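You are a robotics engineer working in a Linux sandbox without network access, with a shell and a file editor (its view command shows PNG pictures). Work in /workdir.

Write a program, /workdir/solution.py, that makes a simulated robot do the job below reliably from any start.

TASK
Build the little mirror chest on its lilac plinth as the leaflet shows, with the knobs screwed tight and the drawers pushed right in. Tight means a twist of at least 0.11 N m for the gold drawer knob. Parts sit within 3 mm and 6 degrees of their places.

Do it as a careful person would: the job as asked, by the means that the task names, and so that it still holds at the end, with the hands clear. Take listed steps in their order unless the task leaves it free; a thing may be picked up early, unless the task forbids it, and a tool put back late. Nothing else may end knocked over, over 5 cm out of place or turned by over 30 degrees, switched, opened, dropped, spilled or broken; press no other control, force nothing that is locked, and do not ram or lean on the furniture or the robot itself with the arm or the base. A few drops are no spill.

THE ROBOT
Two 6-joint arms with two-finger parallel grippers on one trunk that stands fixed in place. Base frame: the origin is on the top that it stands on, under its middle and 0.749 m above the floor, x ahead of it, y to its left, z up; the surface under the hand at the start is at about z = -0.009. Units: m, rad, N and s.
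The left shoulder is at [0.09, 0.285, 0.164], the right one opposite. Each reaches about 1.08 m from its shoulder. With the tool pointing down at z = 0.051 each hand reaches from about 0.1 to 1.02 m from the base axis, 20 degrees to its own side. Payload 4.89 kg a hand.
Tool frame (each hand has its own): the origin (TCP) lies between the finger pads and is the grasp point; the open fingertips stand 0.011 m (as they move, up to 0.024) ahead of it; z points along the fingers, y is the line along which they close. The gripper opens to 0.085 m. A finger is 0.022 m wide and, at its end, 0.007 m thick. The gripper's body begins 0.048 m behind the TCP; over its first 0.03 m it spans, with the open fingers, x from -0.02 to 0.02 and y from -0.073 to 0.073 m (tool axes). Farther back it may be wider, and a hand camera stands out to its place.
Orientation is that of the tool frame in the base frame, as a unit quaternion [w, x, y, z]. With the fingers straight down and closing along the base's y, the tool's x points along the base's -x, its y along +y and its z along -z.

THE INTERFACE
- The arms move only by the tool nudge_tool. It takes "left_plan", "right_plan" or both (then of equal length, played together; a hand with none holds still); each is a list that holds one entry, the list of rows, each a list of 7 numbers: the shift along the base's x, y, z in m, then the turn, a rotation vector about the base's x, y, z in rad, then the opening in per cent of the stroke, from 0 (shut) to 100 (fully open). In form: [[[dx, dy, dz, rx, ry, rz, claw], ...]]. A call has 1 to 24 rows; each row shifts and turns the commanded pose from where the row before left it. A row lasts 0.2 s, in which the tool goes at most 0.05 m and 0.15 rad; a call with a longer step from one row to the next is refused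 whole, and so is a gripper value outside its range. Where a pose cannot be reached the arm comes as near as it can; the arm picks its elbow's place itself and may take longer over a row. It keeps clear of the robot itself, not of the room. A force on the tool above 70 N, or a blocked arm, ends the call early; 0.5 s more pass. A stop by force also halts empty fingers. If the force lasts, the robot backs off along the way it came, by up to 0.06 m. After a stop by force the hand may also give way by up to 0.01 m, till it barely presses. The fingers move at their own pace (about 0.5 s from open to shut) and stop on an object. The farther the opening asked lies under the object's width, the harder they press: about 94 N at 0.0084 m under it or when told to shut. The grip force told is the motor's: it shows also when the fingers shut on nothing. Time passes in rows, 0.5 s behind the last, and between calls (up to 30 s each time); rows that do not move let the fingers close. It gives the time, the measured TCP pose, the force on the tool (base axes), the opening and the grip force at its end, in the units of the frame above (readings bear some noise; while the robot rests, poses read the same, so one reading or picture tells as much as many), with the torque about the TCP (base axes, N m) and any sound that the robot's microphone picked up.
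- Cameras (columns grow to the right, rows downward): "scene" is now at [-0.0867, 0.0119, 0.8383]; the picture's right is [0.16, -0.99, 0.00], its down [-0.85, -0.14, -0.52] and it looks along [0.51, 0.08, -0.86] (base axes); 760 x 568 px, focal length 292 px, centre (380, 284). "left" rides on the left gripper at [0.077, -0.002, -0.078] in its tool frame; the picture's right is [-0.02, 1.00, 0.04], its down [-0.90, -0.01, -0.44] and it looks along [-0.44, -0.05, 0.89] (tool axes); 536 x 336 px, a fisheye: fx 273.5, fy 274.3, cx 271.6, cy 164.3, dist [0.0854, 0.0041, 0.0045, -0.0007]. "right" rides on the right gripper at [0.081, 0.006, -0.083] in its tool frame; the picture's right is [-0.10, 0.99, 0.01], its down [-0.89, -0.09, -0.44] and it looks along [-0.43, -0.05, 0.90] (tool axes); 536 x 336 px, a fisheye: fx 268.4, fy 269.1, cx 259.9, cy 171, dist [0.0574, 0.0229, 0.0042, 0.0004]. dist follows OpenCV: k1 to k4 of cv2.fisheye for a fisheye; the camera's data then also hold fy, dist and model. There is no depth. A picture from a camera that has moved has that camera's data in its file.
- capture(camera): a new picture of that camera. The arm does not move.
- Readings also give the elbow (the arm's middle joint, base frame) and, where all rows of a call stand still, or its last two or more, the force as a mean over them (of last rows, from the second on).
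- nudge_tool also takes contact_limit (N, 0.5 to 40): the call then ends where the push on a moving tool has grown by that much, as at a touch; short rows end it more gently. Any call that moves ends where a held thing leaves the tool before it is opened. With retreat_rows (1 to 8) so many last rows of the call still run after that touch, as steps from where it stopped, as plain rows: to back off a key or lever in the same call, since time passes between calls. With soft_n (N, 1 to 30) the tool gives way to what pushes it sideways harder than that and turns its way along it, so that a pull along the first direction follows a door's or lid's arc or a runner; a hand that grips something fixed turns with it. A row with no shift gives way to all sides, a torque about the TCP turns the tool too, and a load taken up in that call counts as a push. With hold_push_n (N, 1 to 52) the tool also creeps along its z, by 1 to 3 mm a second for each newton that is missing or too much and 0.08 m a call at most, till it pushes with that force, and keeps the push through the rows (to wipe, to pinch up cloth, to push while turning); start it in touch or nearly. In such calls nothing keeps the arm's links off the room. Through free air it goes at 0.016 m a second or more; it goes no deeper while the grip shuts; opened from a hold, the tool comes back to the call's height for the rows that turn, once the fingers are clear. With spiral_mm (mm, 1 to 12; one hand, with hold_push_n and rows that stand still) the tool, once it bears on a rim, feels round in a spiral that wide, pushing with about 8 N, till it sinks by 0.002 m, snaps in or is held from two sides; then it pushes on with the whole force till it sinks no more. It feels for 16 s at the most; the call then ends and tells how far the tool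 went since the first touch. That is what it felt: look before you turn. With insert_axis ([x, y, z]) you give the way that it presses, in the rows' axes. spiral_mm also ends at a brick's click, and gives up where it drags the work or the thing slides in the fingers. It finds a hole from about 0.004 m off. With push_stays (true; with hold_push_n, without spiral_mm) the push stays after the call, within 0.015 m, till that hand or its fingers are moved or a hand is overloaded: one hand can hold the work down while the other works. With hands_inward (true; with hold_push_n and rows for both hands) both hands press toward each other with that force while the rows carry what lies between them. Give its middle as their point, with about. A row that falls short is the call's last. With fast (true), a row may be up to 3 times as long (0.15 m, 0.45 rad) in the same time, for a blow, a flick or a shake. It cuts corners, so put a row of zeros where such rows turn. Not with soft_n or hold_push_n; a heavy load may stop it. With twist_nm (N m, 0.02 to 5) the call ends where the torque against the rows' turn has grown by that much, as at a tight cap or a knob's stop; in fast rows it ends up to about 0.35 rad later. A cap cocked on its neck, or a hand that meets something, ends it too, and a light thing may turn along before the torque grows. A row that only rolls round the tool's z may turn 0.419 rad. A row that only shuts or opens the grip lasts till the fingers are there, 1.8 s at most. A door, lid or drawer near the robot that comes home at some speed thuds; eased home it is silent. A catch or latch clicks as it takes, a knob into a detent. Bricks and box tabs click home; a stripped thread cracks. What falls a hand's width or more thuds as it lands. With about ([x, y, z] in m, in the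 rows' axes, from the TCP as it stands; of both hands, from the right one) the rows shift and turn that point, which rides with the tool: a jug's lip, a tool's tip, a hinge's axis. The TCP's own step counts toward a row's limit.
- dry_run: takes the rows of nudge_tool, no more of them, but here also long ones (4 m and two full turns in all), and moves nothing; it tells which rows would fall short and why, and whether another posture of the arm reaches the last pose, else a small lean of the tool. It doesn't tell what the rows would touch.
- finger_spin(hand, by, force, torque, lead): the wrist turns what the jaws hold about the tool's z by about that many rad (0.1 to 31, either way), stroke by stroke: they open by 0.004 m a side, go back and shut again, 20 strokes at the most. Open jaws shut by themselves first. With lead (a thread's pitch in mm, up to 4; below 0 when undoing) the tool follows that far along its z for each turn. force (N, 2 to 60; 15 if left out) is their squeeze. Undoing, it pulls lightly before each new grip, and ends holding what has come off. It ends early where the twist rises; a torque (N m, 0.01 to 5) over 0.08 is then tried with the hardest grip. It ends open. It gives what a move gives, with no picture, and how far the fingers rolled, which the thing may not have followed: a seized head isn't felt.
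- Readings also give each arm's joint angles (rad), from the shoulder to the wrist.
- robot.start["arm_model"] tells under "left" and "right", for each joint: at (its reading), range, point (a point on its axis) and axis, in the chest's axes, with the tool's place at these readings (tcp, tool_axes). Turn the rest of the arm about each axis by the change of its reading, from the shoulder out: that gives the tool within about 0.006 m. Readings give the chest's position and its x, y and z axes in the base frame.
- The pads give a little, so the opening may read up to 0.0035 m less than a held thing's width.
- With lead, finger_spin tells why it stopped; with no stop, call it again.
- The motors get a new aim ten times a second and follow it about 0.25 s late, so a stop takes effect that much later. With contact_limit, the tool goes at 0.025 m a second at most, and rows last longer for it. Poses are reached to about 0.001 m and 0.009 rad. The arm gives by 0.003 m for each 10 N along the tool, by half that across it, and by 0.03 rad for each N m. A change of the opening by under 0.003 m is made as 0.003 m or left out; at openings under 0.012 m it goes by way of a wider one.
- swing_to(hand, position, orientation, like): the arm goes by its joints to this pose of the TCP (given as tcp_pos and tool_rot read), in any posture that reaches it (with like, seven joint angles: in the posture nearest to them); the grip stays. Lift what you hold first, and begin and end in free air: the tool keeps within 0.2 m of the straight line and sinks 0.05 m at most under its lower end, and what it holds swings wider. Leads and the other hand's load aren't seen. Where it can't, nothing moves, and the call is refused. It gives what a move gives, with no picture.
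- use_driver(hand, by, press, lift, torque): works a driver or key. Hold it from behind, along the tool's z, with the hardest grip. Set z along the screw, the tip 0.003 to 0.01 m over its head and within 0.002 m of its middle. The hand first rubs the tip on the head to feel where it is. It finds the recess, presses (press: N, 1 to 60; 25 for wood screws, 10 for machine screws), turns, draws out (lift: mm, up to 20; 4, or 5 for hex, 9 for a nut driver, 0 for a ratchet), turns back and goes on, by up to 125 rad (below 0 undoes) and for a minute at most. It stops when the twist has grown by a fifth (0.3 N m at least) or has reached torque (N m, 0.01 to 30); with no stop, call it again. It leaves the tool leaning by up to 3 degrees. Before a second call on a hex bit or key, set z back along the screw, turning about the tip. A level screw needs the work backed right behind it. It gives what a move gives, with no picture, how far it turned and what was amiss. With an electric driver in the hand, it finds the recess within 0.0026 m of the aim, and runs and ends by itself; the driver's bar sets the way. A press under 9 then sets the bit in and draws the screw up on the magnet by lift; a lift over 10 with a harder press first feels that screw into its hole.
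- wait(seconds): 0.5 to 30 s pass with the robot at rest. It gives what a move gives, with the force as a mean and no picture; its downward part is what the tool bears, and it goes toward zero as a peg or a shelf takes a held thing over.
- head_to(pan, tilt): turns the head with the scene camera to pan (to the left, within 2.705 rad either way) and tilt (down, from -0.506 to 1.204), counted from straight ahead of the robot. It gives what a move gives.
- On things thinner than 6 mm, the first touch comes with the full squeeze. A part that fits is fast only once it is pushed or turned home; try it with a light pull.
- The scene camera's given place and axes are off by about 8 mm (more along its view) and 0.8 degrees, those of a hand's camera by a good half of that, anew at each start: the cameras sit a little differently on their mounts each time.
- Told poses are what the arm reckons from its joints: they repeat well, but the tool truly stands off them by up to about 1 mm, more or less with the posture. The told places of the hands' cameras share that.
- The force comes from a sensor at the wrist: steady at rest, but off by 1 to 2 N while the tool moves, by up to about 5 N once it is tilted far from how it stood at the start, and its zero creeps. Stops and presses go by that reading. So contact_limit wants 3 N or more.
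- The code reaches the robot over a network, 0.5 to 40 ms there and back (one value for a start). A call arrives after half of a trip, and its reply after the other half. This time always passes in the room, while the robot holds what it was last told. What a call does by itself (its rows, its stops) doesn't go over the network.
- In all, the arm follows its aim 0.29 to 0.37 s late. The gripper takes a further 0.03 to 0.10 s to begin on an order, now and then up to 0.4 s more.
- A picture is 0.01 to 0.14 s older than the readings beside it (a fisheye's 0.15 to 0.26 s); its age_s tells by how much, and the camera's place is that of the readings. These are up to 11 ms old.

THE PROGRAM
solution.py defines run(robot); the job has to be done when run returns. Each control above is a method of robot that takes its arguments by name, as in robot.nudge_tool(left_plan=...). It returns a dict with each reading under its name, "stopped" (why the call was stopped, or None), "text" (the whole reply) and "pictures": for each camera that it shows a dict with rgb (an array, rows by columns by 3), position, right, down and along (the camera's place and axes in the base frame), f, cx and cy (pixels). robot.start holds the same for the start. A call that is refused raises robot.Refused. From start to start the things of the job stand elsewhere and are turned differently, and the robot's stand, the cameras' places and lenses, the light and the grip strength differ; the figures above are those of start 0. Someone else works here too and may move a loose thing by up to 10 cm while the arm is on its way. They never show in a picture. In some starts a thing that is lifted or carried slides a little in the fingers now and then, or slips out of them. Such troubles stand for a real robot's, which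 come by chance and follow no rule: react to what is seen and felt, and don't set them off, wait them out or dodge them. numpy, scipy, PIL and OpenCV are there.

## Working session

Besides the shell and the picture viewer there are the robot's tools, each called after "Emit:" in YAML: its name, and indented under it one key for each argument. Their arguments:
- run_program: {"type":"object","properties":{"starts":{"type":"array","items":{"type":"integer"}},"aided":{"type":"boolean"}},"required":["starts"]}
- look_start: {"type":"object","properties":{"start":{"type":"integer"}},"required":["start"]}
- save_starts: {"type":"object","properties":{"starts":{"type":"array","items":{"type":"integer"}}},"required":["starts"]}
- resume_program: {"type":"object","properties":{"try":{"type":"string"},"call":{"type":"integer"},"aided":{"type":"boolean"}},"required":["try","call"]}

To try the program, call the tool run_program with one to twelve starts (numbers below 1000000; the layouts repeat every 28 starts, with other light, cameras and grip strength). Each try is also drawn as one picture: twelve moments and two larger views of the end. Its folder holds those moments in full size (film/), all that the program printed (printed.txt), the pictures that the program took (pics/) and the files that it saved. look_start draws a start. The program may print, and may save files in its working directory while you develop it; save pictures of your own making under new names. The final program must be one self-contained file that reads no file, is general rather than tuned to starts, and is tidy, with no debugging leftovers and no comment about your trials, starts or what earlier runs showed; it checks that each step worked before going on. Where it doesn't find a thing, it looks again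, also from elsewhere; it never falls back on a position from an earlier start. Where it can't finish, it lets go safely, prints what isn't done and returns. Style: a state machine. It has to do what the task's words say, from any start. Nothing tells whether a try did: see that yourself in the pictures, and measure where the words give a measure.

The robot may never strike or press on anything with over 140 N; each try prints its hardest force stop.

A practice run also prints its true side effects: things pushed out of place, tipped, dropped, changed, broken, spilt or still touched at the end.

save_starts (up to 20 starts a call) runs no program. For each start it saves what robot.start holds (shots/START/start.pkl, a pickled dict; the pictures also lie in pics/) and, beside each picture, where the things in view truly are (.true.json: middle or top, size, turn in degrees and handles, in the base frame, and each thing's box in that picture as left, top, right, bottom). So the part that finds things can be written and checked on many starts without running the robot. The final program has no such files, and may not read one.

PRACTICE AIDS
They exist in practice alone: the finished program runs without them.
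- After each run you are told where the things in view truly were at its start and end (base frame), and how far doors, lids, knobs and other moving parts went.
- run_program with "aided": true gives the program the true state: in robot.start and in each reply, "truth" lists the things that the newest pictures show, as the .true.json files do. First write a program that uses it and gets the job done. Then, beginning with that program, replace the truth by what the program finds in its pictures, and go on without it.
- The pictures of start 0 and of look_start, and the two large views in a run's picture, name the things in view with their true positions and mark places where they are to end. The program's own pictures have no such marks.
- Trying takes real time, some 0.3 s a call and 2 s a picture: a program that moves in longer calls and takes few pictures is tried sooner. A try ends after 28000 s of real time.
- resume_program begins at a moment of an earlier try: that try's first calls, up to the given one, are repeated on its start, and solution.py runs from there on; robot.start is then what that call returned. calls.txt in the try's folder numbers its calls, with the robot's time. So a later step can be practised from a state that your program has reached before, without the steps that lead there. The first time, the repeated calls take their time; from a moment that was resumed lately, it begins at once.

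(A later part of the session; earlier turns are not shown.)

```bash
cd /workdir && cat src/f_views.py src/g_search.py
```

```text
# ------------------------------------------------------------------ pictures and edge fitting

Edges = namedtuple("Edges", "points pixels normals gains swells contrast")


class Camera:
    """The corrections to what the robot tells about one of its cameras."""

    DOUBT = np.array([5 * MM, 5 * MM, 8 * MM] + [0.7 * DEG] * 3 + [0.007, 0.005, 2, 2])

    def __init__(self):
        self.correct(np.zeros(10))

    def correct(self, values):
        self.mount, (self.zoom, self.bulge), self.slip = moved(values[:6]), values[6:8], values[8:]


class View:
    """One picture, with the hands (things) and arms (spheres) that stood in its way."""

    SAMPLES_PER_PIXEL, GAMMA = 2, 2.2

    def __init__(self, picture, camera, hands, spheres):
        self.picture, self.camera, self.hands, self.spheres = picture, camera, hands, spheres
        self.image = (np.asarray(picture["rgb"], np.float32) / 255) ** self.GAMMA
        self.told = facing(picture["position"], picture["down"], picture["along"])

    @property
    def pose(self):
        return self.told @ self.camera.mount

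    @property
    def eye(self):
        return self.pose[:3, 3]

    def project(self, points):
        data, camera, where = self.picture, self.camera, self.pose
        own = (points - where[:3, 3]) @ where[:3, :3]
        angle = np.minimum(np.arctan2(norm(own[..., :2]), own[..., 2]), 1.5)
        if data.get("dist") is None:
            radius = np.tan(angle)
        else:
            radius = angle * np.polyval([*data["dist"][::-1], 1], angle ** 2)
        radius = (radius + camera.bulge * angle ** 3) * (1 + camera.zoom)
        focal = [data["f"], data.get("fy", data["f"])]
        return unit(own[..., :2]) * radius[..., None] * focal + [data["cx"], data["cy"]] + camera.slip - 0.5

    def shows(self, points, things=()):
        """Whether each point lies in the picture with nothing in front of it."""
        pixels, eye = self.project(points), self.eye
        shown = ((pixels > 3) & (pixels < np.array(self.image.shape[1::-1]) - 4)).all(1)
        rays, centres = points[shown] - eye, self.spheres - eye
        depths = unit(rays) @ centres.T
        crossed = (dot(centres, centres) - depths ** 2 < np.tile(Linkage.RADII, 2) ** 2)
        shown[shown] = ~(crossed & (depths > 0) & (depths < norm(rays)[:, None])).any(1)
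        for thing in [*things, *self.hands]:
            if shown.any():
                shown[shown] = ~thing.hides(eye, points[shown])
        return shown

    @staticmethod
    def sample(image, pixels, smooth=cv2.INTER_LINEAR):
        if not len(pixels):
            return np.zeros(pixels.shape[:-1] + image.shape[2:])
        flat = pixels.reshape(len(pixels), -1, 2).astype(np.float32)
        values = cv2.remap(image, flat, None, smooth, borderMode=cv2.BORDER_REPLICATE)
        return values.reshape(pixels.shape[:-1] + image.shape[2:])

    def colours(self, points):
        return self.sample(self.image, self.project(points))

    def edges(self, thing, others, reach):
        """The visible edge points of a thing, and the contrast on a line of pixels across each.

        gains tell by how many pixels along that line a point moves for a shift in space, swells
        by how many it does if the thing looks thicker all round.
        """
        points, outside, ways, out = thing.shape.outline(thing.to_own(self.eye))
        shown = self.shows(thing.to_world(outside), [thing, *(other for other in others if other is not thing)])
        points, ways = thing.to_world(points[shown]), ways[shown] @ thing.pose[:3, :3].T
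        pixels = self.project(points)
        slopes = (self.project(points[:, None] + 1e-5 * np.eye(3)) - pixels[:, None]) / 1e-5
        along = unit(np.einsum("nij,ni->nj", slopes, ways))
        normals = along[:, ::-1] * [-1, 1]
        k = self.SAMPLES_PER_PIXEL
        offsets = np.arange(-reach * k - 1, reach * k + 2) / k
        grid = (pixels[:, None, None] + offsets[:, None, None] * normals[:, None, None]
                + np.arange(-2, 3)[:, None] * along[:, None, None])
        profile = self.sample(self.image, grid, cv2.INTER_CUBIC).mean(2)
        level = ndimage.maximum_filter1d(profile.mean(2), 6 * k + 1)[:, 1:-1].clip(0.003)
        contrast = norm(profile[:, 2:] - profile[:, :-2]) / (0.025 * np.sqrt(level) + 0.08 * level)
        gains = np.einsum("nij,nj->ni", slopes, normals)
        swells = np.sign(dot(gains, out[shown] @ thing.pose[:3, :3].T)) * norm(gains)
        return Edges(points, pixels, normals, gains, swells, contrast)


def nearest_peaks(contrast):
    """For each line of contrast: the offset in pixels of the likeliest edge, and a weight for it."""
    before, middle, after = contrast[:, :-2], contrast[:, 1:-1], contrast[:, 2:]
    peak = (middle >= before) & (middle > after)
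    half = (middle.shape[1] - 1) / 2
    offsets = np.arange(-half, half + 1) + peak * (after - before) / np.maximum(4 * middle - 2 * (after + before), 1e-9)
    merit = peak * middle / (middle + 1) * np.exp(-1.4 * (offsets / (half + 1)) ** 2)
    best = (np.arange(len(merit)), merit.argmax(1))
    strength = (middle * peak)[best]
    return offsets[best] / View.SAMPLES_PER_PIXEL, strength ** 2 / (strength ** 2 + 1)


def gather_edges(things, views, others, reach):
    others = list(dict.fromkeys([*things, *others]))
    return Edges(*map(np.concatenate, zip(*(view.edges(thing, others, reach) for view in views for thing in things))))


def on_edge(contrast):
    offsets, weights = nearest_peaks(contrast)
    return weights * (np.abs(offsets) < 0.8)


def edge_support(things, views, others):
    """For each visible edge point, how surely the views show an edge there."""
    return on_edge(gather_edges(things, views, others, 2).contrast)


def best_step(gains, contrast):
    """Search the steps that stay within the unit box for the one that puts most points on edges."""
    rng = np.random.default_rng(0)
    some = rng.permutation(len(gains))[:300]
    gains, merit = gains[some] * View.SAMPLES_PER_PIXEL, contrast[some] / (contrast[some] + 1.5)
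    steps = rng.uniform(-1, 1, (5000, 6)) * rng.uniform(0.3, 1.3, (5000, 1)).clip(0, 1)
    pixel = 1 / np.maximum(np.sqrt((gains ** 2).mean(0)), 8)
    for blur, kept in ((3, 60), (2, 20), (1, 6), (0.5, 1)):
        columns = np.rint(steps @ gains.T + merit.shape[1] // 2).astype(int).clip(0, merit.shape[1] - 1)
        scores = ndimage.gaussian_filter1d(merit, blur)[np.arange(len(merit)), columns].mean(1)
        best = steps[np.argsort(0.01 * dot(steps, steps) - scores)[:kept]]
        steps = np.vstack([best, np.repeat(best, 900 // kept, 0) + rng.normal(size=(900, 6)) * blur * pixel * 0.7])
    return best[0]


def fit(things, views, others, slack, frame=None):
    """Move the things as one till their edges lie on those in the views; gives their edge support.

    slack is how far they may shift and turn along the axes of the frame (level, at the first
    one's middle, if left out).
    """
    frame = pose(things[0].middle) if frame is None else frame
    starts, state = [thing.pose for thing in things], np.zeros(7)

    def measure(reach):
        shifted = frame @ moved(state[:6] * slack)
        for thing, start in zip(things, starts):
            thing.pose = shifted @ inverse(frame) @ start
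        edges = gather_edges(things, views, others, reach)
        levers = np.cross(edges.points - shifted[:3, 3], edges.gains)
        gains = np.c_[edges.gains @ frame[:3, :3], levers @ frame[:3, :3]] * slack
        return np.c_[gains, edges.swells * MM], edges.contrast

    gains, _ = measure(1)
    if len(gains) < 12:
        return np.zeros(0)
    reach = min(45, round(np.abs(gains[:, :6]).sum(1).max()) + 2)
    if reach > 4:
        gains, contrast = measure(reach)
        state[:6] = best_step(gains[:, :6], contrast)
    for reach in (3, 2, 2):
        gains, contrast = measure(reach)
        offsets, weights = nearest_peaks(contrast)
        step = np.zeros(7)
        for width in reach * np.array([1, 0.5, 0.35, 0.3]):
            weighted = gains.T * weights / (1 + ((offsets - gains @ step) / width) ** 2) ** 2
            step = np.linalg.solve(weighted @ gains + 6 * np.eye(7), weighted @ offsets - 6 * state)
        state[:6] += step[:6]
    return on_edge(measure(2)[1])


def share(support):
    return float(support.sum() / max(len(support), 12))


def locate(things, views, others, slacks, frame=None, moves=(pose(),)):
    """Fit the things after each of the moves, with ever more slack till a fit is good.

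    They are left where they explain most edges. Tells the share of their edges that was seen there.
    """
    start, results = things[0].pose, []
    for k, freedom in enumerate(slacks):
        for move in moves:
            move_all(things, move @ start @ inverse(things[0].pose))
            support = fit(things, views, others, freedom, frame)
            results.append(((support - 0.45 - 0.03 * k).sum(), share(support), things[0].pose))
        _, seen, best = max(results, key=lambda result: result[0])
        if seen > 0.72:
            break
    move_all(things, best @ inverse(things[0].pose))
    return seen


def spins(point, count):
    """Evenly spread turns about the upright through a point."""
    return [turned(EZ * 2 * np.pi * k / count, point) for k in range(count)]


def slack(shift, turn, rise=0.5, lean=0.15):
    """The slack (mm, degrees) of something that stands on a level surface."""
    return np.array([shift, shift, rise, 0, 0, 0]) * MM + np.array([0, 0, 0, lean, lean, turn]) * DEG


def calibrate(plinth, views):
    """Adjust the cameras and the plinth's pose and scale till all views agree about the plinth.

    Tells the error that is left in each view, in pixels.
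    """
    cameras = list(dict.fromkeys(view.camera for view in views))
    start, scale = plinth.pose, plinth.scale
    doubt = np.r_[slack(30, 10, 15, 0.05), 0.05, np.tile(np.r_[Camera.DOUBT, slack(0.5, 0.1, 0.5, 0.1)], len(cameras))]

    def adopt(state):
        """Apply the state; gives the plinth as each camera's arm reckons it."""
        values = state * doubt
        plinth.pose, plinth.scale = start @ moved(values[:6]), scale * (1 + values[6])
        seen = {}
        for camera, own in zip(cameras, values[7:].reshape(-1, 16)):
            camera.correct(own[:10])
            seen[camera] = Thing(PLINTH, plinth.pose @ moved(own[10:]), plinth.scale)
        return seen

    def sighting(view, freedom):
        alone = Thing(PLINTH, plinth.pose, plinth.scale)
        fit([alone], [view], (), freedom, facing(alone.middle, view.pose[:3, 1], alone.middle - view.eye))
        edges = view.edges(alone, (), 2)
        offsets, weights = nearest_peaks(edges.contrast)
        targets = edges.pixels + offsets[:, None] * edges.normals
        return alone.to_own(edges.points), targets, edges.normals, weights / (1 + (offsets / 0.6) ** 2)

    def misses(state):
        seen = adopt(state)
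        return [dot(view.project(seen[view.camera].to_world(points)) - targets, normals)
                for view, (points, targets, normals, _) in zip(views, sightings)]

    state = np.zeros(len(doubt))
    for freedom, widths in ((slack(16, 4, 20, 1), (20, 5, 2, 1)), (slack(2, 0.5, 3, 0.5), (1, 0.7, 0.7))):
        sightings = [sighting(view, freedom) for view in views]
        weights = np.concatenate([weights for *_, weights in sightings])
        for width in widths:
            now = np.concatenate(misses(state))
            gains = np.array([np.concatenate(misses(state + 1e-4 * e)) - now for e in np.eye(len(state))]) / 1e-4
            weighted = gains * weights / (1 + (now / width) ** 2) ** 2
            state -= np.linalg.solve(weighted @ gains.T + np.eye(len(state)), weighted @ now + state)
        errors = [np.median(np.abs(miss)) if len(miss) else 0.0 for miss in misses(state)]
    return np.array(errors)


class Eyes:
    """The scene camera and the two hand cameras."""

    def __init__(self, link, arms):
        self.link, self.arms = link, arms
        self.cameras = {name: Camera() for name in (*SIDES, "scene")}
        self.mounts = {arm: inverse(arm.tool) @ self.view(arm.side).told for arm in arms}

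    def view(self, name):
        hands = [Thing(Shape(finger_solids(arm.width), None), arm.tool) if arm.side == name
                 else hand_at(arm.tool, arm.width) for arm in self.arms]
        spheres = np.vstack([arm.spheres for arm in self.arms])
        return View(self.link.readings["pictures"][name], self.cameras[name], hands, spheres)

    def look(self, name):
        self.link.call("wait", seconds=0.5)
        self.link.call("capture", camera=name)
        return self.view(name)

    def aiming(self, arm, point, distance, roll, tilt=0, lean=0, right=0, down=0):
        """The tool pose in which the hand's camera sees the point so far right of and below its
        axis. The tool is rolled, and tilted toward lean, from the arm's bearing (all in degrees)."""
        x, y = (point - arm.linkage.base)[:2]
        roll, lean = np.arctan2(y, x) + arm.linkage.mirror[1] * np.array([roll, lean]) * DEG
        tool = facing((0, 0, 0), heading(roll + np.pi / 2), -np.cos(tilt * DEG) * EZ - np.sin(tilt * DEG) * heading(lean))
        ray = unit([np.tan(right * DEG), np.tan(down * DEG), 1])
        return pose(point - apply(tool @ self.mounts[arm], distance * ray)) @ tool


# ------------------------------------------------------------------ finding things

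def blueness(colours):
    """How much bluer than red colours are. The kit, but for its knobs, is bluer than the desk."""
    return np.log((colours[..., 2] + 0.004) / (colours[..., 0] + 0.004))


def is_lilac(colours):
    red, green, blue = np.moveaxis(np.log(colours + 0.004), -1, 0)
    return (red + blue - 2 * green > 0.45) & (blue - green > 0.25)


def level_grid(low, high, height, cell):
    x, y = np.meshgrid(np.arange(low[0], high[0], cell), np.arange(low[1], high[1], cell), indexing="ij")
    return np.stack([x, y, np.full(x.shape, height)], -1)


def find_room(view, height):
    """The room's corner and the leaflet on its stand, from where the desk's wood ends."""
    cell = 4 * MM
    grid = level_grid((-0.1, -0.7), (1.0, 0.95), height, cell)
    tone = ndimage.gaussian_filter(blueness(view.colours(grid)), 1)
    wood = np.median(tone[norm(grid[..., :2] - [0.25, 0]) < 0.3])
    slope = np.stack([*np.gradient(tone), 0 * tone], -1)
    rim = (norm(slope) > 0.04) & (ndimage.minimum_filter(tone, 7) < wood + 0.4)
    rim[rim] = view.shows(grid[rim])
    beyond = np.roll(ndimage.minimum_filter1d(tone, 25, 0), -15, 0)
    slope[..., 0] *= (beyond > np.roll(tone, 2, 0) + 0.1) | (slope[..., 0] < slope[..., 1])
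    points, slope = grid[rim], slope[rim] / (norm(slope[rim])[:, None] + 0.05)

    def border(angle, near, far, share):
        """The strength and the distance of the outermost strong border across that direction."""
        way = heading(angle)
        votes, steps = np.histogram(points @ way, np.arange(near, far, cell), weights=(slope @ way).clip(0) ** 4)
        votes = ndimage.gaussian_filter1d(votes, 1)
        k = np.flatnonzero((votes >= share * votes.max()) & (votes == ndimage.maximum_filter1d(votes, 15)))[-1]
        return votes[k], steps[k] + cell / 2

    angles = np.arange(-16, 16, 0.4) * DEG
    walls = np.array([[border(angle + turn, 0.45, 1.0, 0.35) for turn in (0, np.pi / 2)] for angle in angles])
    k = walls[..., 0].sum(1).argmax()
    feet = np.array([border(angle, walls[k, 0, 1] - 0.32, walls[k, 0, 1] - 0.12, 1) for angle in angles])
    j = feet[:, 0].argmax()
    if min(*walls[k, :, 0], feet[j, 0]) < 8:
        raise Trouble("the desk's edges were not seen")
    corner = Thing(CORNER, turned(angles[k] * EZ) @ pose((*walls[k, :, 1], height)))
    return corner, find_leaflet(view, turned(angles[j] * EZ) @ pose((feet[j, 1], 0, height)))


def find_leaflet(view, foot):
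    """The leaflet that leans back from the y axis of the given frame."""
    face = foot @ turned(EY * LEAFLET_LEAN)
    grid = level_grid((0.01, -0.5), (0.11, 0.5), 0, 4 * MM)[..., ::-1]
    colours = view.colours(apply(face, grid))
    tone = np.where(is_lilac(colours), np.percentile(blueness(colours), 20), blueness(colours))
    steps = ndimage.gaussian_filter1d(np.percentile(tone, 70, 0), 1.5, order=1)
    ys = grid[0, :, 1] / MM
    scores = np.outer(steps.clip(0), -steps) * (np.abs(ys - ys[:, None] - 430) < 70)
    right, left = ys[list(np.unravel_index(scores.argmax(), scores.shape))]
    return Thing(Shape([box("wall", (-4, 200), (right - 8, left + 8), (-20, 0.8 * (left - right)))], None), face)


def outline_map(views, grid, order):
    """How the colour changes across a level grid, as complex numbers of up to unit length.

    With order 1 they point to the bluer side. With order 2 any change counts, and their angle is
    doubled, so that its sign does not matter.
    """
    coarse = grid[2::5, 2::5]
    field, total = np.zeros(grid.shape[:2], complex), 0.3
    for view in views:
        rays = coarse - view.eye
        weight = view.shows(coarse.reshape(-1, 3)).reshape(rays.shape[:2]) * unit(rays)[..., 2] ** 2 / norm(rays)
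        weight = cv2.resize(ndimage.minimum_filter(weight, 3), grid.shape[1::-1])
        total = total + weight
        for part in ndimage.find_objects((weight > 0).astype(int)):
            colours = view.colours(grid[part])
            layers = blueness(colours)[..., None] if order == 1 else np.log(colours + 0.004)
            along_x, along_y = np.gradient(layers, axis=(0, 1))
            slope = ((along_x + 1j * along_y) ** order).mean(2)
            field[part] += weight[part] * slope / (np.abs(slope) + 0.08 ** order)
    return field / total


def likely_spots(views, half, is_round, height, region):
    """The poses at which the outline of a level face with these half sizes stands out, best first."""
    cell, order = np.clip(half.min() / 8, 1.8 * MM, 3.5 * MM), 2 if is_round else 1
    reach = cell * (round(norm(half) / cell) + 3)
    grid = level_grid(region[0] - reach, region[1] + reach, height, cell)
    field = outline_map(views, grid, order).astype(np.complex64)
    patch = level_grid([-reach] * 2, [reach + cell / 2] * 2, 0, cell)
    yaws = np.arange(0, np.pi, np.pi if is_round else 3 * cell / norm(half))
    scores = []
    for yaw in yaws:
        own = np.abs(apply(turned(-yaw * EZ), patch)[..., :2])
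        depth = (half[0] - norm(own) if is_round else (half - own).min(2)) / cell
        along_x, along_y = np.gradient(depth)
        rim = (along_x + 1j * along_y) ** order * np.exp(-0.5 * order * depth ** 2)
        rim /= np.abs(rim).sum()
        scores.append(cv2.filter2D(field.real, -1, rim.real) + cv2.filter2D(field.imag, -1, rim.imag))
    best, yaw = np.max(scores, 0), yaws[np.argmax(scores, 0)]
    peaks = np.argwhere((best == ndimage.maximum_filter(best, round(half.min() / cell) + 5)) & (best > 0.15))
    return [pose(grid[i, j]) @ turned(yaw[i, j] * EZ) for i, j in peaks[np.argsort(-best[tuple(peaks.T)])]]


def seen_share(thing, view, others):
    points = thing.to_world(thing.shape.edge_points[::7])
    return view.shows(points, [other for other in others if other is not thing]).mean()


def best_views(thing, views, others, count=3):
    merits = [seen_share(thing, view, others) / norm(view.eye - thing.middle) for view in views]
    return [views[k] for k in np.argsort(merits)[::-1][:count] if merits[k] >= 0.4 * max(merits)]


def colour_share(thing, views, others):
    """The share of the thing's visible surface that has a colour it may have."""
    points, names, agreed = thing.to_world(thing.shape.face_points), thing.shape.face_colours, [0]
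    for view in views:
        colours = view.colours(points)
        fitting = np.select([np.isin(names, ("lilac", "pink")), names == "gold", names == "white"],
                            [is_lilac(colours), blueness(colours) < -0.5, ~is_lilac(colours) & (blueness(colours) > -0.8)],
                            ~is_lilac(colours) | (names == "mirror"))
        agreed += list(fitting[view.shows(points, dict.fromkeys([thing, *others]))])
    return np.mean(agreed)


def likeness(thing, views, others):
    """How well the thing's edges and colours agree with the views, from 0 to 1."""
    return share(edge_support([thing], views, others)) * colour_share(thing, views, others)


def overlaps(thing, others, depth):
    """Whether the thing reaches that deep into one of the others, or stands under it."""
    points = thing.to_world(thing.shape.face_points[::5])
    points = np.vstack([points, *(points * [1, 1, 0] + EZ * (points[:, 2].min() + rise) for rise in (4 * MM, 9 * MM))])
    return any(other.gap(points, 0.1).min() < -depth for other in others if other is not thing)


def sightings(models, views, desk, region, tries, turns=2, freedom=slack(5, 5, 1)):
    """Copies of a group of things, fitted where the outline of the first one's main block shows.

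    The models stand square to the axes, as they would on a desk at height zero.
    """
    first = models[0].shape.solids[0]
    corners = models[0].to_world(np.array([first.low, first.high]))
    lid = np.r_[corners.mean(0)[:2], corners[:, 2].max()]
    spots = likely_spots(views, np.ptp(corners, axis=0)[:2] / 2, first.round, desk.height + lid[2], region)
    for spot in spots[:12 * tries]:
        things = [model.placed(spot @ pose(-lid) @ model.pose) for model in models]
        if tries and not overlaps(things[0], desk.things + desk.fixtures, 3 * MM):
            locate(things, best_views(things[0], views, desk.things), desk.things, [freedom], moves=spins(spot[:3, 3], turns))
            tries -= 1
            yield things
```

```bash
cd /workdir && cat src/h_plans.py
```

```text
# ------------------------------------------------------------------ planning

Plan = namedtuple("Plan", "cost arm part grip pick hold goal place", defaults=[None] * 3)
Strokes = namedtuple("Strokes", "swing first last pressing")
HOVER, PICK_GAP, RELEASE_GAP = 0.1, 16 * MM, 8 * MM
KNOB_OUT, KNOB_STANDOFF = 4 * MM, 24 * MM


def cheapest(plans):
    return min((plan for plan in plans if plan.cost < np.inf), key=lambda plan: plan.cost, default=None)


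def backed(tools, distances):
    """Each tool pose drawn back along its fingers by each of the distances."""
    return np.reshape(tools, (-1, 1, 4, 4)) @ pose(-np.multiply.outer(distances, EZ))


def awkwardness(desk, arm, ways, width):
    """How tight and how strained each way (a few tool poses) is; infinite if it is blocked."""
    costs = np.full(len(ways), np.inf)
    usable = ways[:, 0, 2, 2] < -0.3
    if usable.any():
        usable[usable] = desk.clearance(arm, ways[usable, 0], width) > MM
    if usable.any():
        tools = ways[usable].reshape(-1, 4, 4)
        gaps = desk.clearance(arm, tools, width).reshape(usable.sum(), -1)
        margins = arm.linkage.solve(tools)[1].reshape(gaps.shape).min(1)
        cost = (8 * MM / gaps.clip(MM, 15 * MM)).mean(1) + 0.3 / margins.clip(0.05, 0.8)
        costs[usable] = np.where(gaps.min(1) > MM, cost, np.inf)
    return costs


def picks(desk, part, pairs=None):
    """The ways to take a part from where it is, with these pairs of an arm and a grip or with any."""
    for arm, grip in pairs or itertools.product(desk.arms, part.kind.grips):
        tools = part.pose @ part.twins @ part.tool_for(grip)
        costs = awkwardness(desk, arm, backed(tools, (0, 0.012, 0.03, 0.06, HOVER)), grip.width * part.scale + PICK_GAP)
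        tool = tools[costs.argmin()]
        refuges = costs.min() < np.inf and min(len(desk.refuges(arm, way)) for way in backed(tool, (0, HOVER))[0])
        if refuges:
            yield Plan(costs.min() + grip.cost + norm(part.middle - arm.linkage.base) + 3 / refuges, arm, part, grip, tool)


def put_down(desk, plan, goal):
    """The plan, completed by letting the part go at the goal."""
    part = plan.part
    tools = part.twins @ part.tool_for(plan.grip)
    coming = goal @ pose(np.multiply.outer((0.012, 0.04, 0.08), EZ)) @ tools[:, None]
    ways = np.concatenate([backed(goal @ tools, (0, 0.03, 0.07)), coming], 1)
    costs = awkwardness(desk.without(part), plan.arm, ways, plan.grip.width * part.scale + RELEASE_GAP)
    return plan._replace(cost=plan.cost + costs.min(), hold=inverse(tools[costs.argmin()]), goal=goal)


def put_in(desk, chest, plan, place):
    """The plan, completed by fitting the part into its place."""
    goal, kind = chest.goal(place), place.kind
    plan = put_down(desk, plan, goal @ pose(EZ * kind.short))._replace(goal=goal, place=place)
    if plan.cost < np.inf and kind.name == "drawer":
        others = desk.without(plan.part, *chest.things).things
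        if any(overlaps(plan.part.placed(goal @ pose(EZ * out)), others, -8 * MM) for out in (0.03, 0.1)):
            return plan._replace(cost=np.inf)
    if plan.cost < np.inf and kind.name == "knob":
        swing = strokes(desk.without(plan.part), chest, plan.arm, goal, plan.hold).swing
        return plan._replace(cost=plan.cost + 4 * (80 * DEG / swing - 1) if swing > 25 * DEG else np.inf)
    return plan


def swung(goal, hold, angles, out):
    """The tool's poses as it turns a knob clockwise by the angles, that far out from its goal."""
    return goal @ pose(EZ * out) @ turned(-np.multiply.outer(angles, EZ)) @ inverse(hold)


def strokes(desk, chest, arm, goal, hold):
    """The widest swing with which the arm can turn a knob while the other hand presses on the top."""
    angles = np.arange(-70, 71, 10) * DEG
    near, far = swung(goal, hold, angles, KNOB_OUT), swung(goal, hold, angles, KNOB_STANDOFF)
    free = np.abs(near[:, 2, 1]) < np.sin(45 * DEG)
    for tools, room in ((near, 2 * MM), (far, 7 * MM)):
        free[free] = desk.clearance(arm, tools[free], 29 * MM) > room
    best = Strokes(0.0, 0.0, 0.0, None)
    for pressing in pressings(desk, desk.other(arm), chest.named("top")[0].part) if free.any() else ():
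        clear = free.copy()
        for tools in (near, far):
            clear[clear] = desk.among([]).clearance(arm, tools[clear], 29 * MM, beside=hand_at(pressing, 0)) > 5 * MM
        for run in ndimage.find_objects(ndimage.label(clear)[0]):
            if np.ptp(angles[run]) > best.swing + DEG:
                best = Strokes(np.ptp(angles[run]), *angles[run][[0, -1]], pressing)
        if (clear == free).all():
            break
    return best


def pressings(desk, arm, top):
    """The poses in which the arm's shut fingers can bear on the chest's top."""
    spots = [(x, y, z) for x in (0, -35, 35) for y, z in ((-11, 8), (19, 26))]
    tools = np.array([top.at(*spot) @ facing(EZ * fingertip(0), closing, -EZ)
                      for spot in spots for closing in (EX, -EX, EY, -EY)])
    return tools[awkwardness(desk, arm, backed(tools, (0.012, 0.06)), 0) < 3]


def drawer_pushes(desk, chest, place):
    """The ways to push a drawer home with the fingertips on its face."""
    drawer = chest.model(place)
    for arm, grip in itertools.product(desk.arms, DRAWER_PUSHES):
        tool = drawer.tool_for(grip)
        way = drawer.pose @ pose(np.multiply.outer((0.004, 0.02, 0.05), EZ)) @ tool
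        cost = awkwardness(desk.without(place.part), arm, way[None], grip.width)[0]
        yield Plan(cost + grip.cost + sum(apart(arm.aim, way[0])), arm, drawer, grip, way[0], inverse(tool), drawer.pose, place)


def patch(half_length, front, back):
    """Points just above the desk that cover a rectangle (mm) around the plinth."""
    xs, ys = np.linspace(-half_length, half_length, half_length // 11), np.linspace(front, back, (back - front) // 22)
    return tips(xs, ys) + EZ * 8 * MM


class Site:
    """Where the chest is to be built: the hands need room and reach at its front."""

    FOOT, AROUND, APRON = patch(105, -47, 47), patch(150, -90, 90), patch(115, -190, -90)
    LEAST_COST, HANDY = 5.5, 4.0

    def __init__(self, desk, chest):
        self.desk, self.chest = desk, chest
        start = chest.plinth.pose
        spots = np.vstack([level_grid((0.2, -0.04), (0.39, 0.2), start[2, 3], 0.03).reshape(-1, 3), start[:3, 3]])
        turns = turned(np.multiply.outer(np.arange(-175, 180, 14) * DEG, EZ)) @ pose(axes=start[:3, :3])
        sites = np.array([start, *(pose(spot) @ turn for spot in spots for turn in turns)])
        queue = sorted((effort + self.LEAST_COST, k, False) for k, effort in enumerate(self.efforts(sites)))
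        while queue and queue[0][0] < np.inf:
            cost, k, worked_out = heapq.heappop(queue)
            self.pose = sites[k]
            if not worked_out:
                heapq.heappush(queue, (cost - self.LEAST_COST + self.work_cost(), k, True))
            elif (self.reached or self.drag()) and all(self.set_aside(part, picks(desk, part)) for part in self.in_the_way()):
                note("site", rel(start, self.pose), cost, [part.kind.name for part in self.in_the_way()])  #!
                return
        note("site: none")  #!
        self.pose = start

    @property
    def movable(self):
        """The parts that lie on the desk itself."""
        racks = [thing for thing in self.desk.things if thing.shape in RACKS]
        return [part for part in self.desk.without(*self.chest.things, *racks).things if not overlaps(part, racks, 0)]

    def swept(self, site):
        return apply(between(self.chest.plinth.pose, site, 10), self.FOOT * self.chest.scale).reshape(-1, 3)

    def efforts(self, sites):
        """What it takes to bring the plinth to each site and to clear the room there."""
        start, movable = self.chest.plinth.pose, self.movable
        distances, angles = apart(start, sites)
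        efforts = 1.5 * (np.arange(len(sites)) > 0) + distances / 0.1 + angles / (90 * DEG)
        swept, around, apron = np.array([self.swept(site) for site in sites]), apply(sites, self.AROUND), apply(sites, self.APRON)
        for thing in self.desk.without(*self.chest.things).things + self.desk.fixtures:
            passing, beside, ahead = (thing.gap(points, 0.015).min(1) for points in (swept, around, apron))
            if thing in movable:
                efforts += 1.2 * ((passing < 0.015) | (np.minimum(beside, ahead) < 0.005))
            else:
                efforts[1:][((passing < passing[0] - 0.004) | (beside < 0.005))[1:]] = np.inf
        return efforts

    def preview(self, keep=()):
        """The desk and the chest at the site with its walls and top on; of the movable parts, those to keep."""
        chest = Chest(self.chest.plinth.placed(self.pose))
        for place in chest.places[:6]:
            place.part = chest.model(place)
        return self.desk.among(self.desk.without(*self.chest.things, *self.movable).things + chest.things + list(keep)), chest

    @staticmethod
    def puts(desk, chest, place):
        for arm, grip in itertools.product(desk.arms, place.kind.grips):
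            yield put_in(desk, chest, Plan(0.0, arm, chest.model(place), grip, None), place)

    def work_cost(self):
        """How awkward the outer knobs and drawers are to fit at the site."""
        desk, chest = self.preview()
        cost = 0.0
        for place in chest.named("knob")[::2] + chest.named("drawer")[::2]:
            if cost < np.inf:
                cost += min(plan.cost for plan in self.puts(desk, chest, place))
        return cost

    def drag(self):
        """A plan to slide the plinth to the site by its long wall, or None."""
        start, site, wall = self.chest.plinth.pose, self.pose, self.chest.model(self.chest.places[0])
        desk = self.desk.without(*self.movable, *self.chest.things)
        plans = []
        for arm, grip in itertools.product(desk.arms, wall.kind.grips[:6]):
            tool = wall.pose @ wall.tool_for(grip)
            way = np.array([start, *between(start, site, 18)]) @ inverse(start) @ tool
            cost = awkwardness(desk, arm, np.vstack([way, *backed(way[[0, -1]], [HOVER])])[None], grip.width + PICK_GAP)[0]
            plans.append(Plan(cost + grip.cost, arm, self.chest.places[0].part, grip, tool, inverse(tool) @ start, site))
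        return cheapest(plans)

    @property
    def reached(self):
        distance, angle = apart(self.chest.plinth.pose, self.pose)
        return distance < 0.01 and angle < 5 * DEG

    def in_the_path(self):
        """The parts that the plinth would run into."""
        return [part for part in self.movable if not self.reached and part.gap(self.swept(self.pose), 0.02).min() < 0.015]

    def in_the_way(self):
        """The parts in the plinth's path, and those that could not be taken from beside the chest."""
        desk, around = self.preview()[0], apply(self.pose, self.AROUND)
        return self.in_the_path() + [part for part in self.movable if part.gap(around, 0.06).min() < 0.05
                                     and not any(plan.cost < self.HANDY for plan in picks(desk, part))]

    def in_front(self):
        """The parts in front of the chest, nearest first."""
        mouth = apply(self.pose, patch(105, -130, -60))
        gaps = {part: part.gap(mouth, 0.1).min() for part in self.movable}
        return [part for part in sorted(gaps, key=gaps.get) if gaps[part] < 0.1]

    def free_spots(self, part):
        """Poses in which the part could stand on the desk, clear of the work and the other things; best first."""
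        cell, low = 0.01, np.array([-0.1, -0.55])
        grid = level_grid(low, (0.8, 0.7), self.desk.height + 6 * MM, cell)
        claimed = np.vstack([self.swept(self.pose), apply(self.pose, np.vstack([self.AROUND, self.APRON]))])
        room = np.min([spatial.KDTree(claimed).query(grid)[0],
                       *(thing.gap(grid, 0.06) for thing in self.desk.without(part).things + self.desk.fixtures)], 0)
        spots = pose(level_grid((0.08, -0.4), (0.62, 0.5), self.desk.height, 0.035).reshape(-1, 1, 3))
        spots = (spots @ np.array(spins((0, 0, 0), 1 if part.kind.name == "knob" else 10))).reshape(-1, 4, 4)
        cells = np.round((apply(spots, part.shape.cover)[..., :2] - low) / cell).astype(int)
        gaps = room[cells[..., 0], cells[..., 1]].min(1)
        order = np.argsort(norm(spots[:, :3, 3] - part.middle) - 8 * gaps)
        return spots[order[gaps[order] > 0.02]]

    def set_aside(self, part, takes):
        """A plan that puts the part on a free spot from which it can go on to its place, or None."""
        desk, chest = self.preview()
        place = next(place for place, real in zip(chest.places, self.chest.places) if real.kind is part.kind and not real.part)
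        onward = sorted(self.puts(desk.without(place.part), chest, place), key=lambda plan: plan.cost + plan.grip.cost)
        onward = [(plan.arm, plan.grip) for plan in onward[:4] if plan.cost < np.inf]
        later = self.desk if part.shape is TOP else self.preview(self.movable)[0]
        takes = sorted(takes, key=lambda plan: plan.cost)[:8]
        for spot in self.free_spots(part)[:200] if takes and onward else ():
            if any(plan.cost - plan.grip.cost < self.HANDY for plan in picks(later.without(part), part.placed(spot), onward)):
                plan = cheapest(put_down(self.desk, take, spot) for take in takes)
                if plan:
                    return plan
        return None
```

```bash
cd /workdir && cat src/i_lookout.py src/k_builder.py
```

```text
# ------------------------------------------------------------------ looking

class Lookout:
    """Moves the cameras about and keeps the model of the desk and the chest up to date."""

    REGION = np.array([[-0.06, -0.52], [0.74, 0.62]])
    STATIONS = np.array([(0.25, -0.37, 0), (0.46, -0.39, 0), (0.42, -0.16, 0), (0.29, -0.02, 0), (0.13, -0.13, 0)])
    # distance, roll, tilt, lean, right, down
    CALIBRATION = ((0.24, -145, 0, 0, 0, 5), (0.24, -85, 30, 180, -20, 10), (0.24, -15, 35, -90, 0, 0),
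                   (0.22, -15, 40, 180, 0, 15), (0.24, 30, 35, 90, 10, 15), (0.21, 65, 0, 0, -15, 15),
                   (0.24, 120, 0, 0, 0, 0))

    def __init__(self, link, desk):
        self.link, self.desk, self.eyes = link, desk, Eyes(link, desk.arms)
        self.chest, self.gaps = None, []

    @property
    def loose(self):
        """The parts that are neither in the chest nor in a hand."""
        taken = self.chest.things + [arm.load for arm in self.desk.arms]
        return [thing for thing in self.desk.things if isinstance(thing, Part) and thing not in taken]

    def missing(self, kind):
        return len(self.chest.named(kind.name)) - sum(thing.shape is kind.shape for thing in self.desk.things)

    def forget(self, thing):
        """Drop a thing that is not where it was, and note where to look for it."""
        note("forget", getattr(getattr(thing, "kind", 0), "name", "rack"), mm(thing.middle, 0))  #!
        self.desk.things.remove(thing)
        self.gaps.append(thing.middle * [1, 1, 0])
        for place in self.chest.places:
            if place.part is thing:
                place.part = None

    # ---- taking pictures

    def look_from(self, arm, tools):
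        """A view from the first of the poses that the arm can get to, high above unknown things; or None."""
        load = arm.load and arm.load.placed(arm.hold)
        tools = np.array([self.desk.lifted(tool, 0.012, arm.width, load) for tool in tools])
        for tool in tools[self.desk.clearance(arm, tools, arm.width, load) > 0.015][:3]:
            if self.desk.reach(arm, tool):
                return self.eyes.look(arm.side)
        return None

    def look_at(self, point, offset, arm=None):
        """A view of the point from about that offset, by the given arm if it can, else by the other."""
        arm = arm or min(self.desk.arms, key=lambda arm: norm(point - arm.linkage.base) + bool(arm.load))
        rolls = heading(np.arange(8) * np.pi / 4)
        for slant, arm in itertools.product((1, 0.5, 0), (arm, self.desk.other(arm))):
            eye = point + norm(offset) * unit(np.multiply(offset, [slant, slant, 1]))
            tools = facing(eye, rolls, point - eye) @ inverse(self.eyes.mounts[arm])
            strain = norm(arm.linkage.solve(tools)[0] - arm.joints) + 3 * tools[:, 2, 2]
            view = self.look_from(arm, tools[np.argsort(strain)])
            if view:
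                return view
        return None

    def look_down(self, point, height, arm=None):
        """A view of a point on the desk, from above or, near the desk's borders, from farther in."""
        point = np.r_[point[:2], self.desk.height]
        inward = np.r_[(0.28, 0) - point[:2], 0]
        for pull in (0.15, 0.5):
            view = self.look_at(point + pull * inward / 2, EZ * height + pull * inward / 2, arm)
            if view:
                return [view]
        return []

    def look_round(self, point, sides):
        """Views of a point of the chest from above its front, from each of the sides (-1 to 1)."""
        offsets = [self.chest.plinth.pose[:3, :3] @ unit([0.7 * side, -0.8, 0.9]) * 0.22 for side in sides]
        arm = min(self.desk.arms, key=lambda arm: norm(arm.aim[:3, 3] - point))
        return [view for view in (self.look_at(point, offset, arm) for offset in offsets) if view]

    # ---- the first look round

    def find_plinth(self):
        """Find the room and the plinth, and calibrate the cameras on the plinth."""
        desk = self.desk
        self.link.call("head_to", pan=desk.chance.uniform(-0.08, 0.08), tilt=1.05)
        scene = self.eyes.look("scene")
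        desk.set_room(*find_room(scene, desk.height))
        lids = likely_spots([scene], PLINTH.high[:2], False, desk.height + 0.01, self.REGION)[:2]
        hints = sorted((lid[:3, 3] for lid in lids), key=lambda hint: norm(hint - (0.27, 0.05, 0)))
        for hint in [*hints, *self.STATIONS[::-1], *self.STATIONS * [1, -1, 1]]:
            views, region = self.look_down(hint, 0.3), hint[:2] + np.array([[-0.13], [0.13]])
            found = [things[0] for scale in (0.92, 0.97, 1.02) if views
                     for things in sightings([Thing(PLINTH, pose(), scale)], views, desk, region, 1, 2, slack(5, 4, 10, 1))]
            plinth = max(found, key=lambda plinth: likeness(plinth, views, ()), default=None)
            note("plinth?", mm(hint, 0), [round(likeness(thing, views, ()), 2) for thing in found])  #!
            if plinth and likeness(plinth, views, ()) > 0.58:
                plinth.pose = levelled(plinth.pose, desk.height)
                self.calibrate_on(plinth, [scene])
                desk.things, desk.height = [plinth], plinth.pose[2, 3]
                desk.set_room(*find_room(scene, desk.height))
                self.chest = Chest(plinth)
                return
        raise Trouble("the plinth was not found")

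    def calibrate_on(self, plinth, views):
        for arm in sorted(self.desk.arms, key=lambda arm: norm(arm.aim[:3, 3] - plinth.middle)):
            own = [self.look_from(arm, [self.eyes.aiming(arm, plinth.middle, distance, roll, tilt * part, *rest)
                                        for part in (1, 0.7, 0.4, 0)]) for distance, roll, tilt, *rest in self.CALIBRATION]
            views += filter(None, own)
        errors = calibrate(plinth, views)
        note("cal", r1(errors, 2), round(plinth.scale, 4), mm(plinth.pose[:3, 3]))  #!
        if len(views) < 6 or (errors > 0.5).sum() > 1:
            raise Trouble("the views of the plinth do not agree")

    # ---- searching

    def search(self):
        """Look where things went missing, then all over the desk, till the kit is complete."""
        shift = self.desk.chance.uniform(-0.04, 0.04, 3) * (len(self.desk.things) > 1)
        rounds = [[(gap + aside, 0.3, None) for gap in self.gaps[:3] for aside in (0.06 * EY, -0.06 * EY)],
                  [(station * arm.linkage.mirror + shift, 0.34, arm) for arm in self.desk.arms for station in self.STATIONS]]
        views, self.gaps = [], []
        for stations in filter(None, rounds):
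            for station in stations:
                views += self.look_down(*station)
            self.find_chest(views)
            self.notice_gaps(views)
            self.find_racks(views)
            for kind in KINDS.values():
                self.find_parts(kind, views)
            self.gaps = []
            if not any(self.missing(kind) for kind in KINDS.values()):
                return

    def find_chest(self, views):
        """Find the chest anew if it is not where it was."""
        chest, top = self.chest, self.chest.named("top")[0].part
        things = sorted(chest.things, key=lambda thing: thing is not top)
        near = best_views(things[0], views, self.desk.things)
        if seen_share(things[0], near[0], ()) < 0.7 or self.track_chest(near) > 0.5:
            return
        models = [thing.placed(inverse(chest.plinth.pose) @ thing.pose) for thing in things]
        for found in sightings(models, views, self.desk.among([]), self.REGION, 3):
            if share(edge_support(found, best_views(found[0], views, ()), ())) > 0.58:
                move_all(things, found[0].pose @ inverse(things[0].pose))
                note("chest found anew", mm(chest.plinth.middle, 0))  #!
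                return

    def notice_gaps(self, views):
        """Forget the loose things that the views should show well, but don't."""
        for thing in self.loose + [thing for thing in self.desk.things if thing.shape in RACKS]:
            near = [view for view in views
                    if norm(view.eye - thing.middle) < 0.4 and seen_share(thing, view, self.desk.things) > 0.8]
            if near and all(likeness(thing, [view], self.desk.things) < 0.35 for view in near):
                others, trial = self.desk.without(thing).things, thing.placed(thing.pose)
                near = best_views(trial, near, others, 1)
                fit([trial], near, others, slack(3, 3, 1))
                note(" doubt", likeness(trial, near, others))  #!
                if likeness(trial, near, others) < 0.3:
                    self.forget(thing)

    def find_racks(self, views):
        desk = self.desk
        for shape in RACKS:
            rack, *parts = full_rack(shape, self.chest.scale)
            known = [thing for thing in desk.things if thing.shape is shape]
            if not known:
                found = [(share(edge_support(things, best_views(things[0], views, desk.things), desk.things)), things[0])
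                         for things in sightings([rack, *parts], views, desk, self.REGION, 3)]
                note("racks", [(round(score, 2), mm(thing.middle[:2], 0)) for score, thing in found])  #!
                known = [thing for score, thing in sorted(found, key=lambda pair: -pair[0])[:1] if score > 0.4]
                desk.things += known
            expected = [part.placed(rack.pose @ part.pose) for rack in known for part in parts]
            expected = [part for part in expected if self.missing(part.kind) and not overlaps(part, self.loose, -2 * MM)]
            for part in expected:
                others = desk.things + expected
                near = best_views(part, views, others)
                locate([part], near, others, [slack(2, 16 if part.kind.name == "post" else 1)], moves=spins(part.middle, part.kind.turns))
                note(" in rack", part.kind.name, likeness(part, near, others))  #!
                if self.missing(part.kind) and likeness(part, near, others) > 0.45:
                    desk.things.append(part)

    def find_parts(self, kind, views):
        desk = self.desk
        if not self.missing(kind):
            return
        found = [things[0] for things in sightings([Part(kind, pose(), self.chest.scale)], views, desk, self.REGION,
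                                                   3 * self.missing(kind) + 1, kind.turns)]
        scores = [likeness(part, best_views(part, views, desk.things), desk.things) for part in found]
        note("found", kind.name, [(round(score, 2), mm(part.middle[:2], 0)) for score, part in zip(scores, found) if score > 0.25])  #!
        for score, part in sorted(zip(scores, found), key=lambda pair: -pair[0]):
            if score < 0.3 or not self.missing(kind) or overlaps(part, desk.things, 3 * MM):
                continue
            if score < 0.55:
                close = self.look_down(part.middle, 0.2) or best_views(part, views, desk.things, 1)
                locate([part], close, desk.things, [slack(4, 4, 1)], moves=spins(part.middle, kind.turns))
                score = likeness(part, close, desk.things)
                note(" close", score)  #!
            if score > 0.45:
                desk.things.append(part)

    # ---- keeping track

    def track_chest(self, views, but=None):
        """Fit the chest as a whole; tells the share of its edges that was seen."""
        plinth, things = self.chest.plinth, self.chest.things
        move_all(things, levelled(plinth.pose, self.desk.height) @ inverse(plinth.pose))
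        start, fitted = plinth.pose, [thing for thing in things if thing is not but]
        seen = locate(fitted, views, self.desk.things, [slack(1.5, 0.7), slack(7, 3.5), slack(20, 9)])
        if seen < 0.45:
            move_all(fitted, start @ inverse(plinth.pose))
        move_all(set(things) - set(fitted), plinth.pose @ inverse(start))
        note("  chest", seen, rel(start, plinth.pose))  #!
        return seen

    def see_chest(self, views, but=None):
        if self.track_chest(views, but) < 0.45:
            self.gaps.append(self.chest.plinth.middle)
            raise Trouble("the chest is not where it was")

    def see_part(self, part, views, *slacks):
        """Fit a part by itself; one that is not there is forgotten."""
        start = part.pose
        locate([part], views, self.desk.things, slacks)
        support = edge_support([part], views, self.desk.things)
        note("  part", part.kind.name, share(support), len(support), likeness(part, views, self.desk.things), rel(start, part.pose))  #!
        if len(support) < 20:
            part.pose = start
        elif likeness(part, views, self.desk.things) < 0.35:
            self.forget(part)
            raise Trouble(f"the {part.kind.name} is not where it was")

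    def see_load(self, arm, view):
        """Find how the part sits in the fingers."""
        slacks = [np.r_[np.array([shift, 0.6, shift]) * MM, np.array([0.7, turn, 0.7]) * DEG]
                  for shift, turn in ((1.5, 1.5), (6, 6), (12, 18))]
        start = arm.hold  #!
        seen = locate([arm.load], [view], (), slacks, arm.tool @ pose(EZ * 0.01))
        note("  load", seen, rel(pose(), inverse(arm.tool) @ arm.load.pose @ inverse(start)))  #!
        if seen < 0.35:
            raise Trouble(f"the {arm.load.kind.name} has shifted too far in the fingers")
        arm.hold = inverse(arm.tool) @ arm.load.pose

    def is_seated(self, place, views):
        """Whether the views show a placed part in its seat. A drawer may still stand out of it."""
        self.see_chest(views, but=place.part)
        part, start, model = place.part, place.part.pose, self.chest.model(place)
        seen = locate([part], views, self.desk.things, [slack(1.5, 1, 1.5, 0.7), slack(5, 3, 7, 3)])
        misses = (part.to_world(part.kind.tips) - model.to_world(part.kind.tips)) @ model.pose[:3, :3]
        note("  seated?", part.kind.name, len(views), seen, mm(norm(misses[:, :2]).max()), mm(misses[:, 2].max()), rel(model.pose, part.pose))  #!
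        seated = seen > 0.3 and norm(misses[:, :2]).max() < 4 * MM and misses[:, 2].max() < 0.55 * part.kind.depth
        if part.kind.name == "knob":
            part.pose, seated = start, True
        elif seated:
            part.pose = model.pose @ pose(EZ * misses[:, 2].mean() * (part.kind.name == "drawer"))
        return seated


# ------------------------------------------------------------------ the state machine

class State(enum.Enum):
    SURVEY = "find the room and the plinth, and calibrate the cameras"
    SEARCH = "find the parts that are not accounted for"
    CHOOSE = "plan what to do next"
    FETCH = "take the planned part"
    DELIVER = "fit it, or set it down, drag the plinth or push a drawer"
    CHECK = "see that the part sits in its place"
    INSPECT = "look the finished chest over"
    RECOVER = "get the hands clear after a step has failed"
    GIVE_UP = "let go safely"
    FINISH = "park the arms and report"


class Builder:
    """Each state has a method of its name, which does the work and tells the next state."""

    MOST_SETBACKS, MOST_JOBS, FAIR_COST = 8, 20, 9
    FITTINGS = {"drawer": Sliding, "knob": Screwing}

    def __init__(self, robot):
        self.link = Link(robot)
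        self.desk = Desk([Arm(self.link, side) for side in SIDES])
        self.lookout = Lookout(self.link, self.desk)
        self.site, self.job, self.failed, self.moved = None, None, [], []
        self.searches = self.setbacks = self.jobs = self.record = 0

    @property
    def chest(self):
        return self.lookout.chest

    def run(self, state=State.SURVEY):
        while state:
            checkpoint(self, state.name)  #!
            try:
                state = getattr(self, state.name.lower())()
            except Trouble as trouble:
                print(f"{state.name}: {trouble}")
                note("TROUBLE", trouble)  #!
                self.setbacks += 1
                state = State.RECOVER if self.setbacks <= self.MOST_SETBACKS else State.GIVE_UP

    def survey(self):
        for arm in self.desk.arms:
            parking = self.desk.parkings[arm][0]
            if not self.desk.reach(arm, parking):
                arm.follow(arm.linkage.sweep(arm.aim, parking))
        self.lookout.find_plinth()
        return State.SEARCH

    def search(self):
        self.searches += 1
        self.lookout.search()
        if not self.chest.named("top")[0].part:
            self.site = Site(self.desk, self.chest)
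        missing = [name for name, kind in KINDS.items() if self.lookout.missing(kind)]
        if missing:
            raise Trouble("not found: " + ", ".join(missing))
        return State.CHOOSE

    def choose(self):
        chest, lookout = self.chest, self.lookout
        wanted = KINDS.values() if self.searches < 2 else [place.kind for place in chest.open[:1]]
        if lookout.gaps or not self.site or any(lookout.missing(kind) for kind in wanted):
            return State.SEARCH
        self.jobs += 1
        if self.jobs > self.MOST_JOBS:
            return State.GIVE_UP
        if self.job and self.job.arm.load:
            return State.DELIVER
        if self.site.reached or chest.named("top")[0].part:
            self.site.pose = chest.plinth.pose
        self.job = self.closing() or self.clearing() or self.shifting() or self.fitting()
        if not self.job:
            return State.INSPECT
        note("plan", type(self.job).__name__, self.job.part.kind.name, self.job.arm.side, self.job.plan.cost, "tilt", self.job.plan.grip.tilt / DEG)  #!
        return State.DELIVER if isinstance(self.job, (Pushing, Dragging)) else State.FETCH

    def closing(self):
        """The job of pushing in a drawer that stands out, if there is one."""
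        for place in self.chest.named("drawer"):
            if place.part and self.chest.standing_out(place) > 1.5 * MM:
                plan = cheapest(drawer_pushes(self.desk, self.chest, place))
                return Pushing(self.lookout, plan) if plan else self.setting_aside(self.site.in_front())
        return None

    def clearing(self):
        """The job of moving a part that would be in the chest's way, if there is one."""
        return None if self.chest.places[1].part else self.setting_aside(self.site.in_the_way())

    def shifting(self):
        """The job of dragging the plinth to its site, once the long wall is in to hold it by."""
        site = self.site
        plan = self.chest.places[0].part and not site.reached and not site.in_the_path() and site.drag()
        return Dragging(self.lookout, plan) if plan else None

    def fitting(self):
        """The job of fitting the leaflet's next part or, failing that, of making room for it."""
        if not self.chest.open:
            return None
        kind = self.chest.open[0].kind
        parts = [part for part in self.lookout.loose if part.kind is kind]
        takes = [take for part in parts for take in self.takes(part)]
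        plans = (cheapest(put_in(self.desk, self.chest, take, place) for take in takes)
                 for place in self.chest.open if place.kind is kind)
        plan = next(filter(None, plans), None)
        if not plan or plan.cost > self.FAIR_COST:
            near = [other for other in self.site.movable if any(overlaps(other, [part], -0.08) for part in parts)]
            room = cheapest(Site.puts(self.desk, self.chest, self.chest.open[0]))
            ahead = [] if room and room.cost < self.FAIR_COST / 2 else self.site.in_front()
            job = self.setting_aside(ahead + parts + near + self.site.in_front() * (not plan))
            if job:
                return job
        if not plan:
            self.moved = []
            raise Trouble(f"there is no way to fit the {kind.name}")
        return self.FITTINGS.get(kind.name, Seating)(self.lookout, plan)

    def takes(self, part):
        """The ways to take a part; those that are like a plan that has failed cost more."""
        return [plan._replace(cost=plan.cost + sum(1 + (plan.grip is old.grip) + 2 * (plan.part is old.part)
                                                   for old in self.failed if plan.arm is old.arm))
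                for plan in picks(self.desk, part)]

    def setting_aside(self, parts):
        """The job of moving the first of these parts that can be moved and has not just been."""
        parts = [part for part in dict.fromkeys(parts) if part in self.site.movable and part not in self.moved]
        plans = (self.site.set_aside(part, self.takes(part)) for part in parts)
        return next((Handling(self.lookout, plan) for plan in plans if plan), None)

    def fetch(self):
        return State.DELIVER if self.job.take() else State.CHOOSE

    def deliver(self):
        self.job.deliver()
        self.moved.append(self.job.part)
        return State.CHECK if self.job.place else State.CHOOSE

    def check(self):
        place, lookout = self.job.place, self.lookout
        views = [self.job.look()]
        if place.kind.name == "top" or not lookout.is_seated(place, views):
            views += lookout.look_round(place.part.middle, (-1, 1))
            if not lookout.is_seated(place, views):
                place.part = None
                raise Trouble(f"the {place.kind.name} does not sit in its place")
        if len(self.chest.things) > self.record:
            self.record, self.setbacks, self.jobs, self.failed, self.moved = len(self.chest.things), 0, 0, [], []
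        return State.CHOOSE

    def inspect(self):
        chest = self.chest
        views = self.lookout.look_round(chest.plinth.at(0, -10, 90)[:3, 3], (-1, 0, 1))
        for place in chest.places:
            if not self.lookout.is_seated(place, views):
                place.fault = "does not sit in its place"
        return State.CHOOSE if self.closing() else State.FINISH

    def recover(self):
        if self.job:
            self.failed.append(self.job.plan)
            self.job.break_off()
            if self.job.arm.load and self.setbacks % 2 == 0:
                self.job.put_back()
            if not self.job.arm.load:
                self.job = None
        return State.CHOOSE if self.chest else State.SURVEY

    def give_up(self):
        with contextlib.suppress(Trouble):
            if self.job:
                self.job.break_off()
            if self.job and self.job.arm.load:
                self.job.put_back()
        return State.FINISH

    def finish(self):
        for arm in self.desk.arms:
            with contextlib.suppress(Trouble):
                self.desk.travel(arm, self.desk.parkings[arm][0])
        places = self.chest.places if self.chest else Chest(None).places
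        faults = [f"a {place.kind.name} {place.fault if place.part else 'is not fitted'}"
                  for place in places if place.fault or not place.part]
        print("Not done: " + "; ".join(faults) + "." if faults else "The chest is built.")


def run(robot):
    Builder(robot).run()
```

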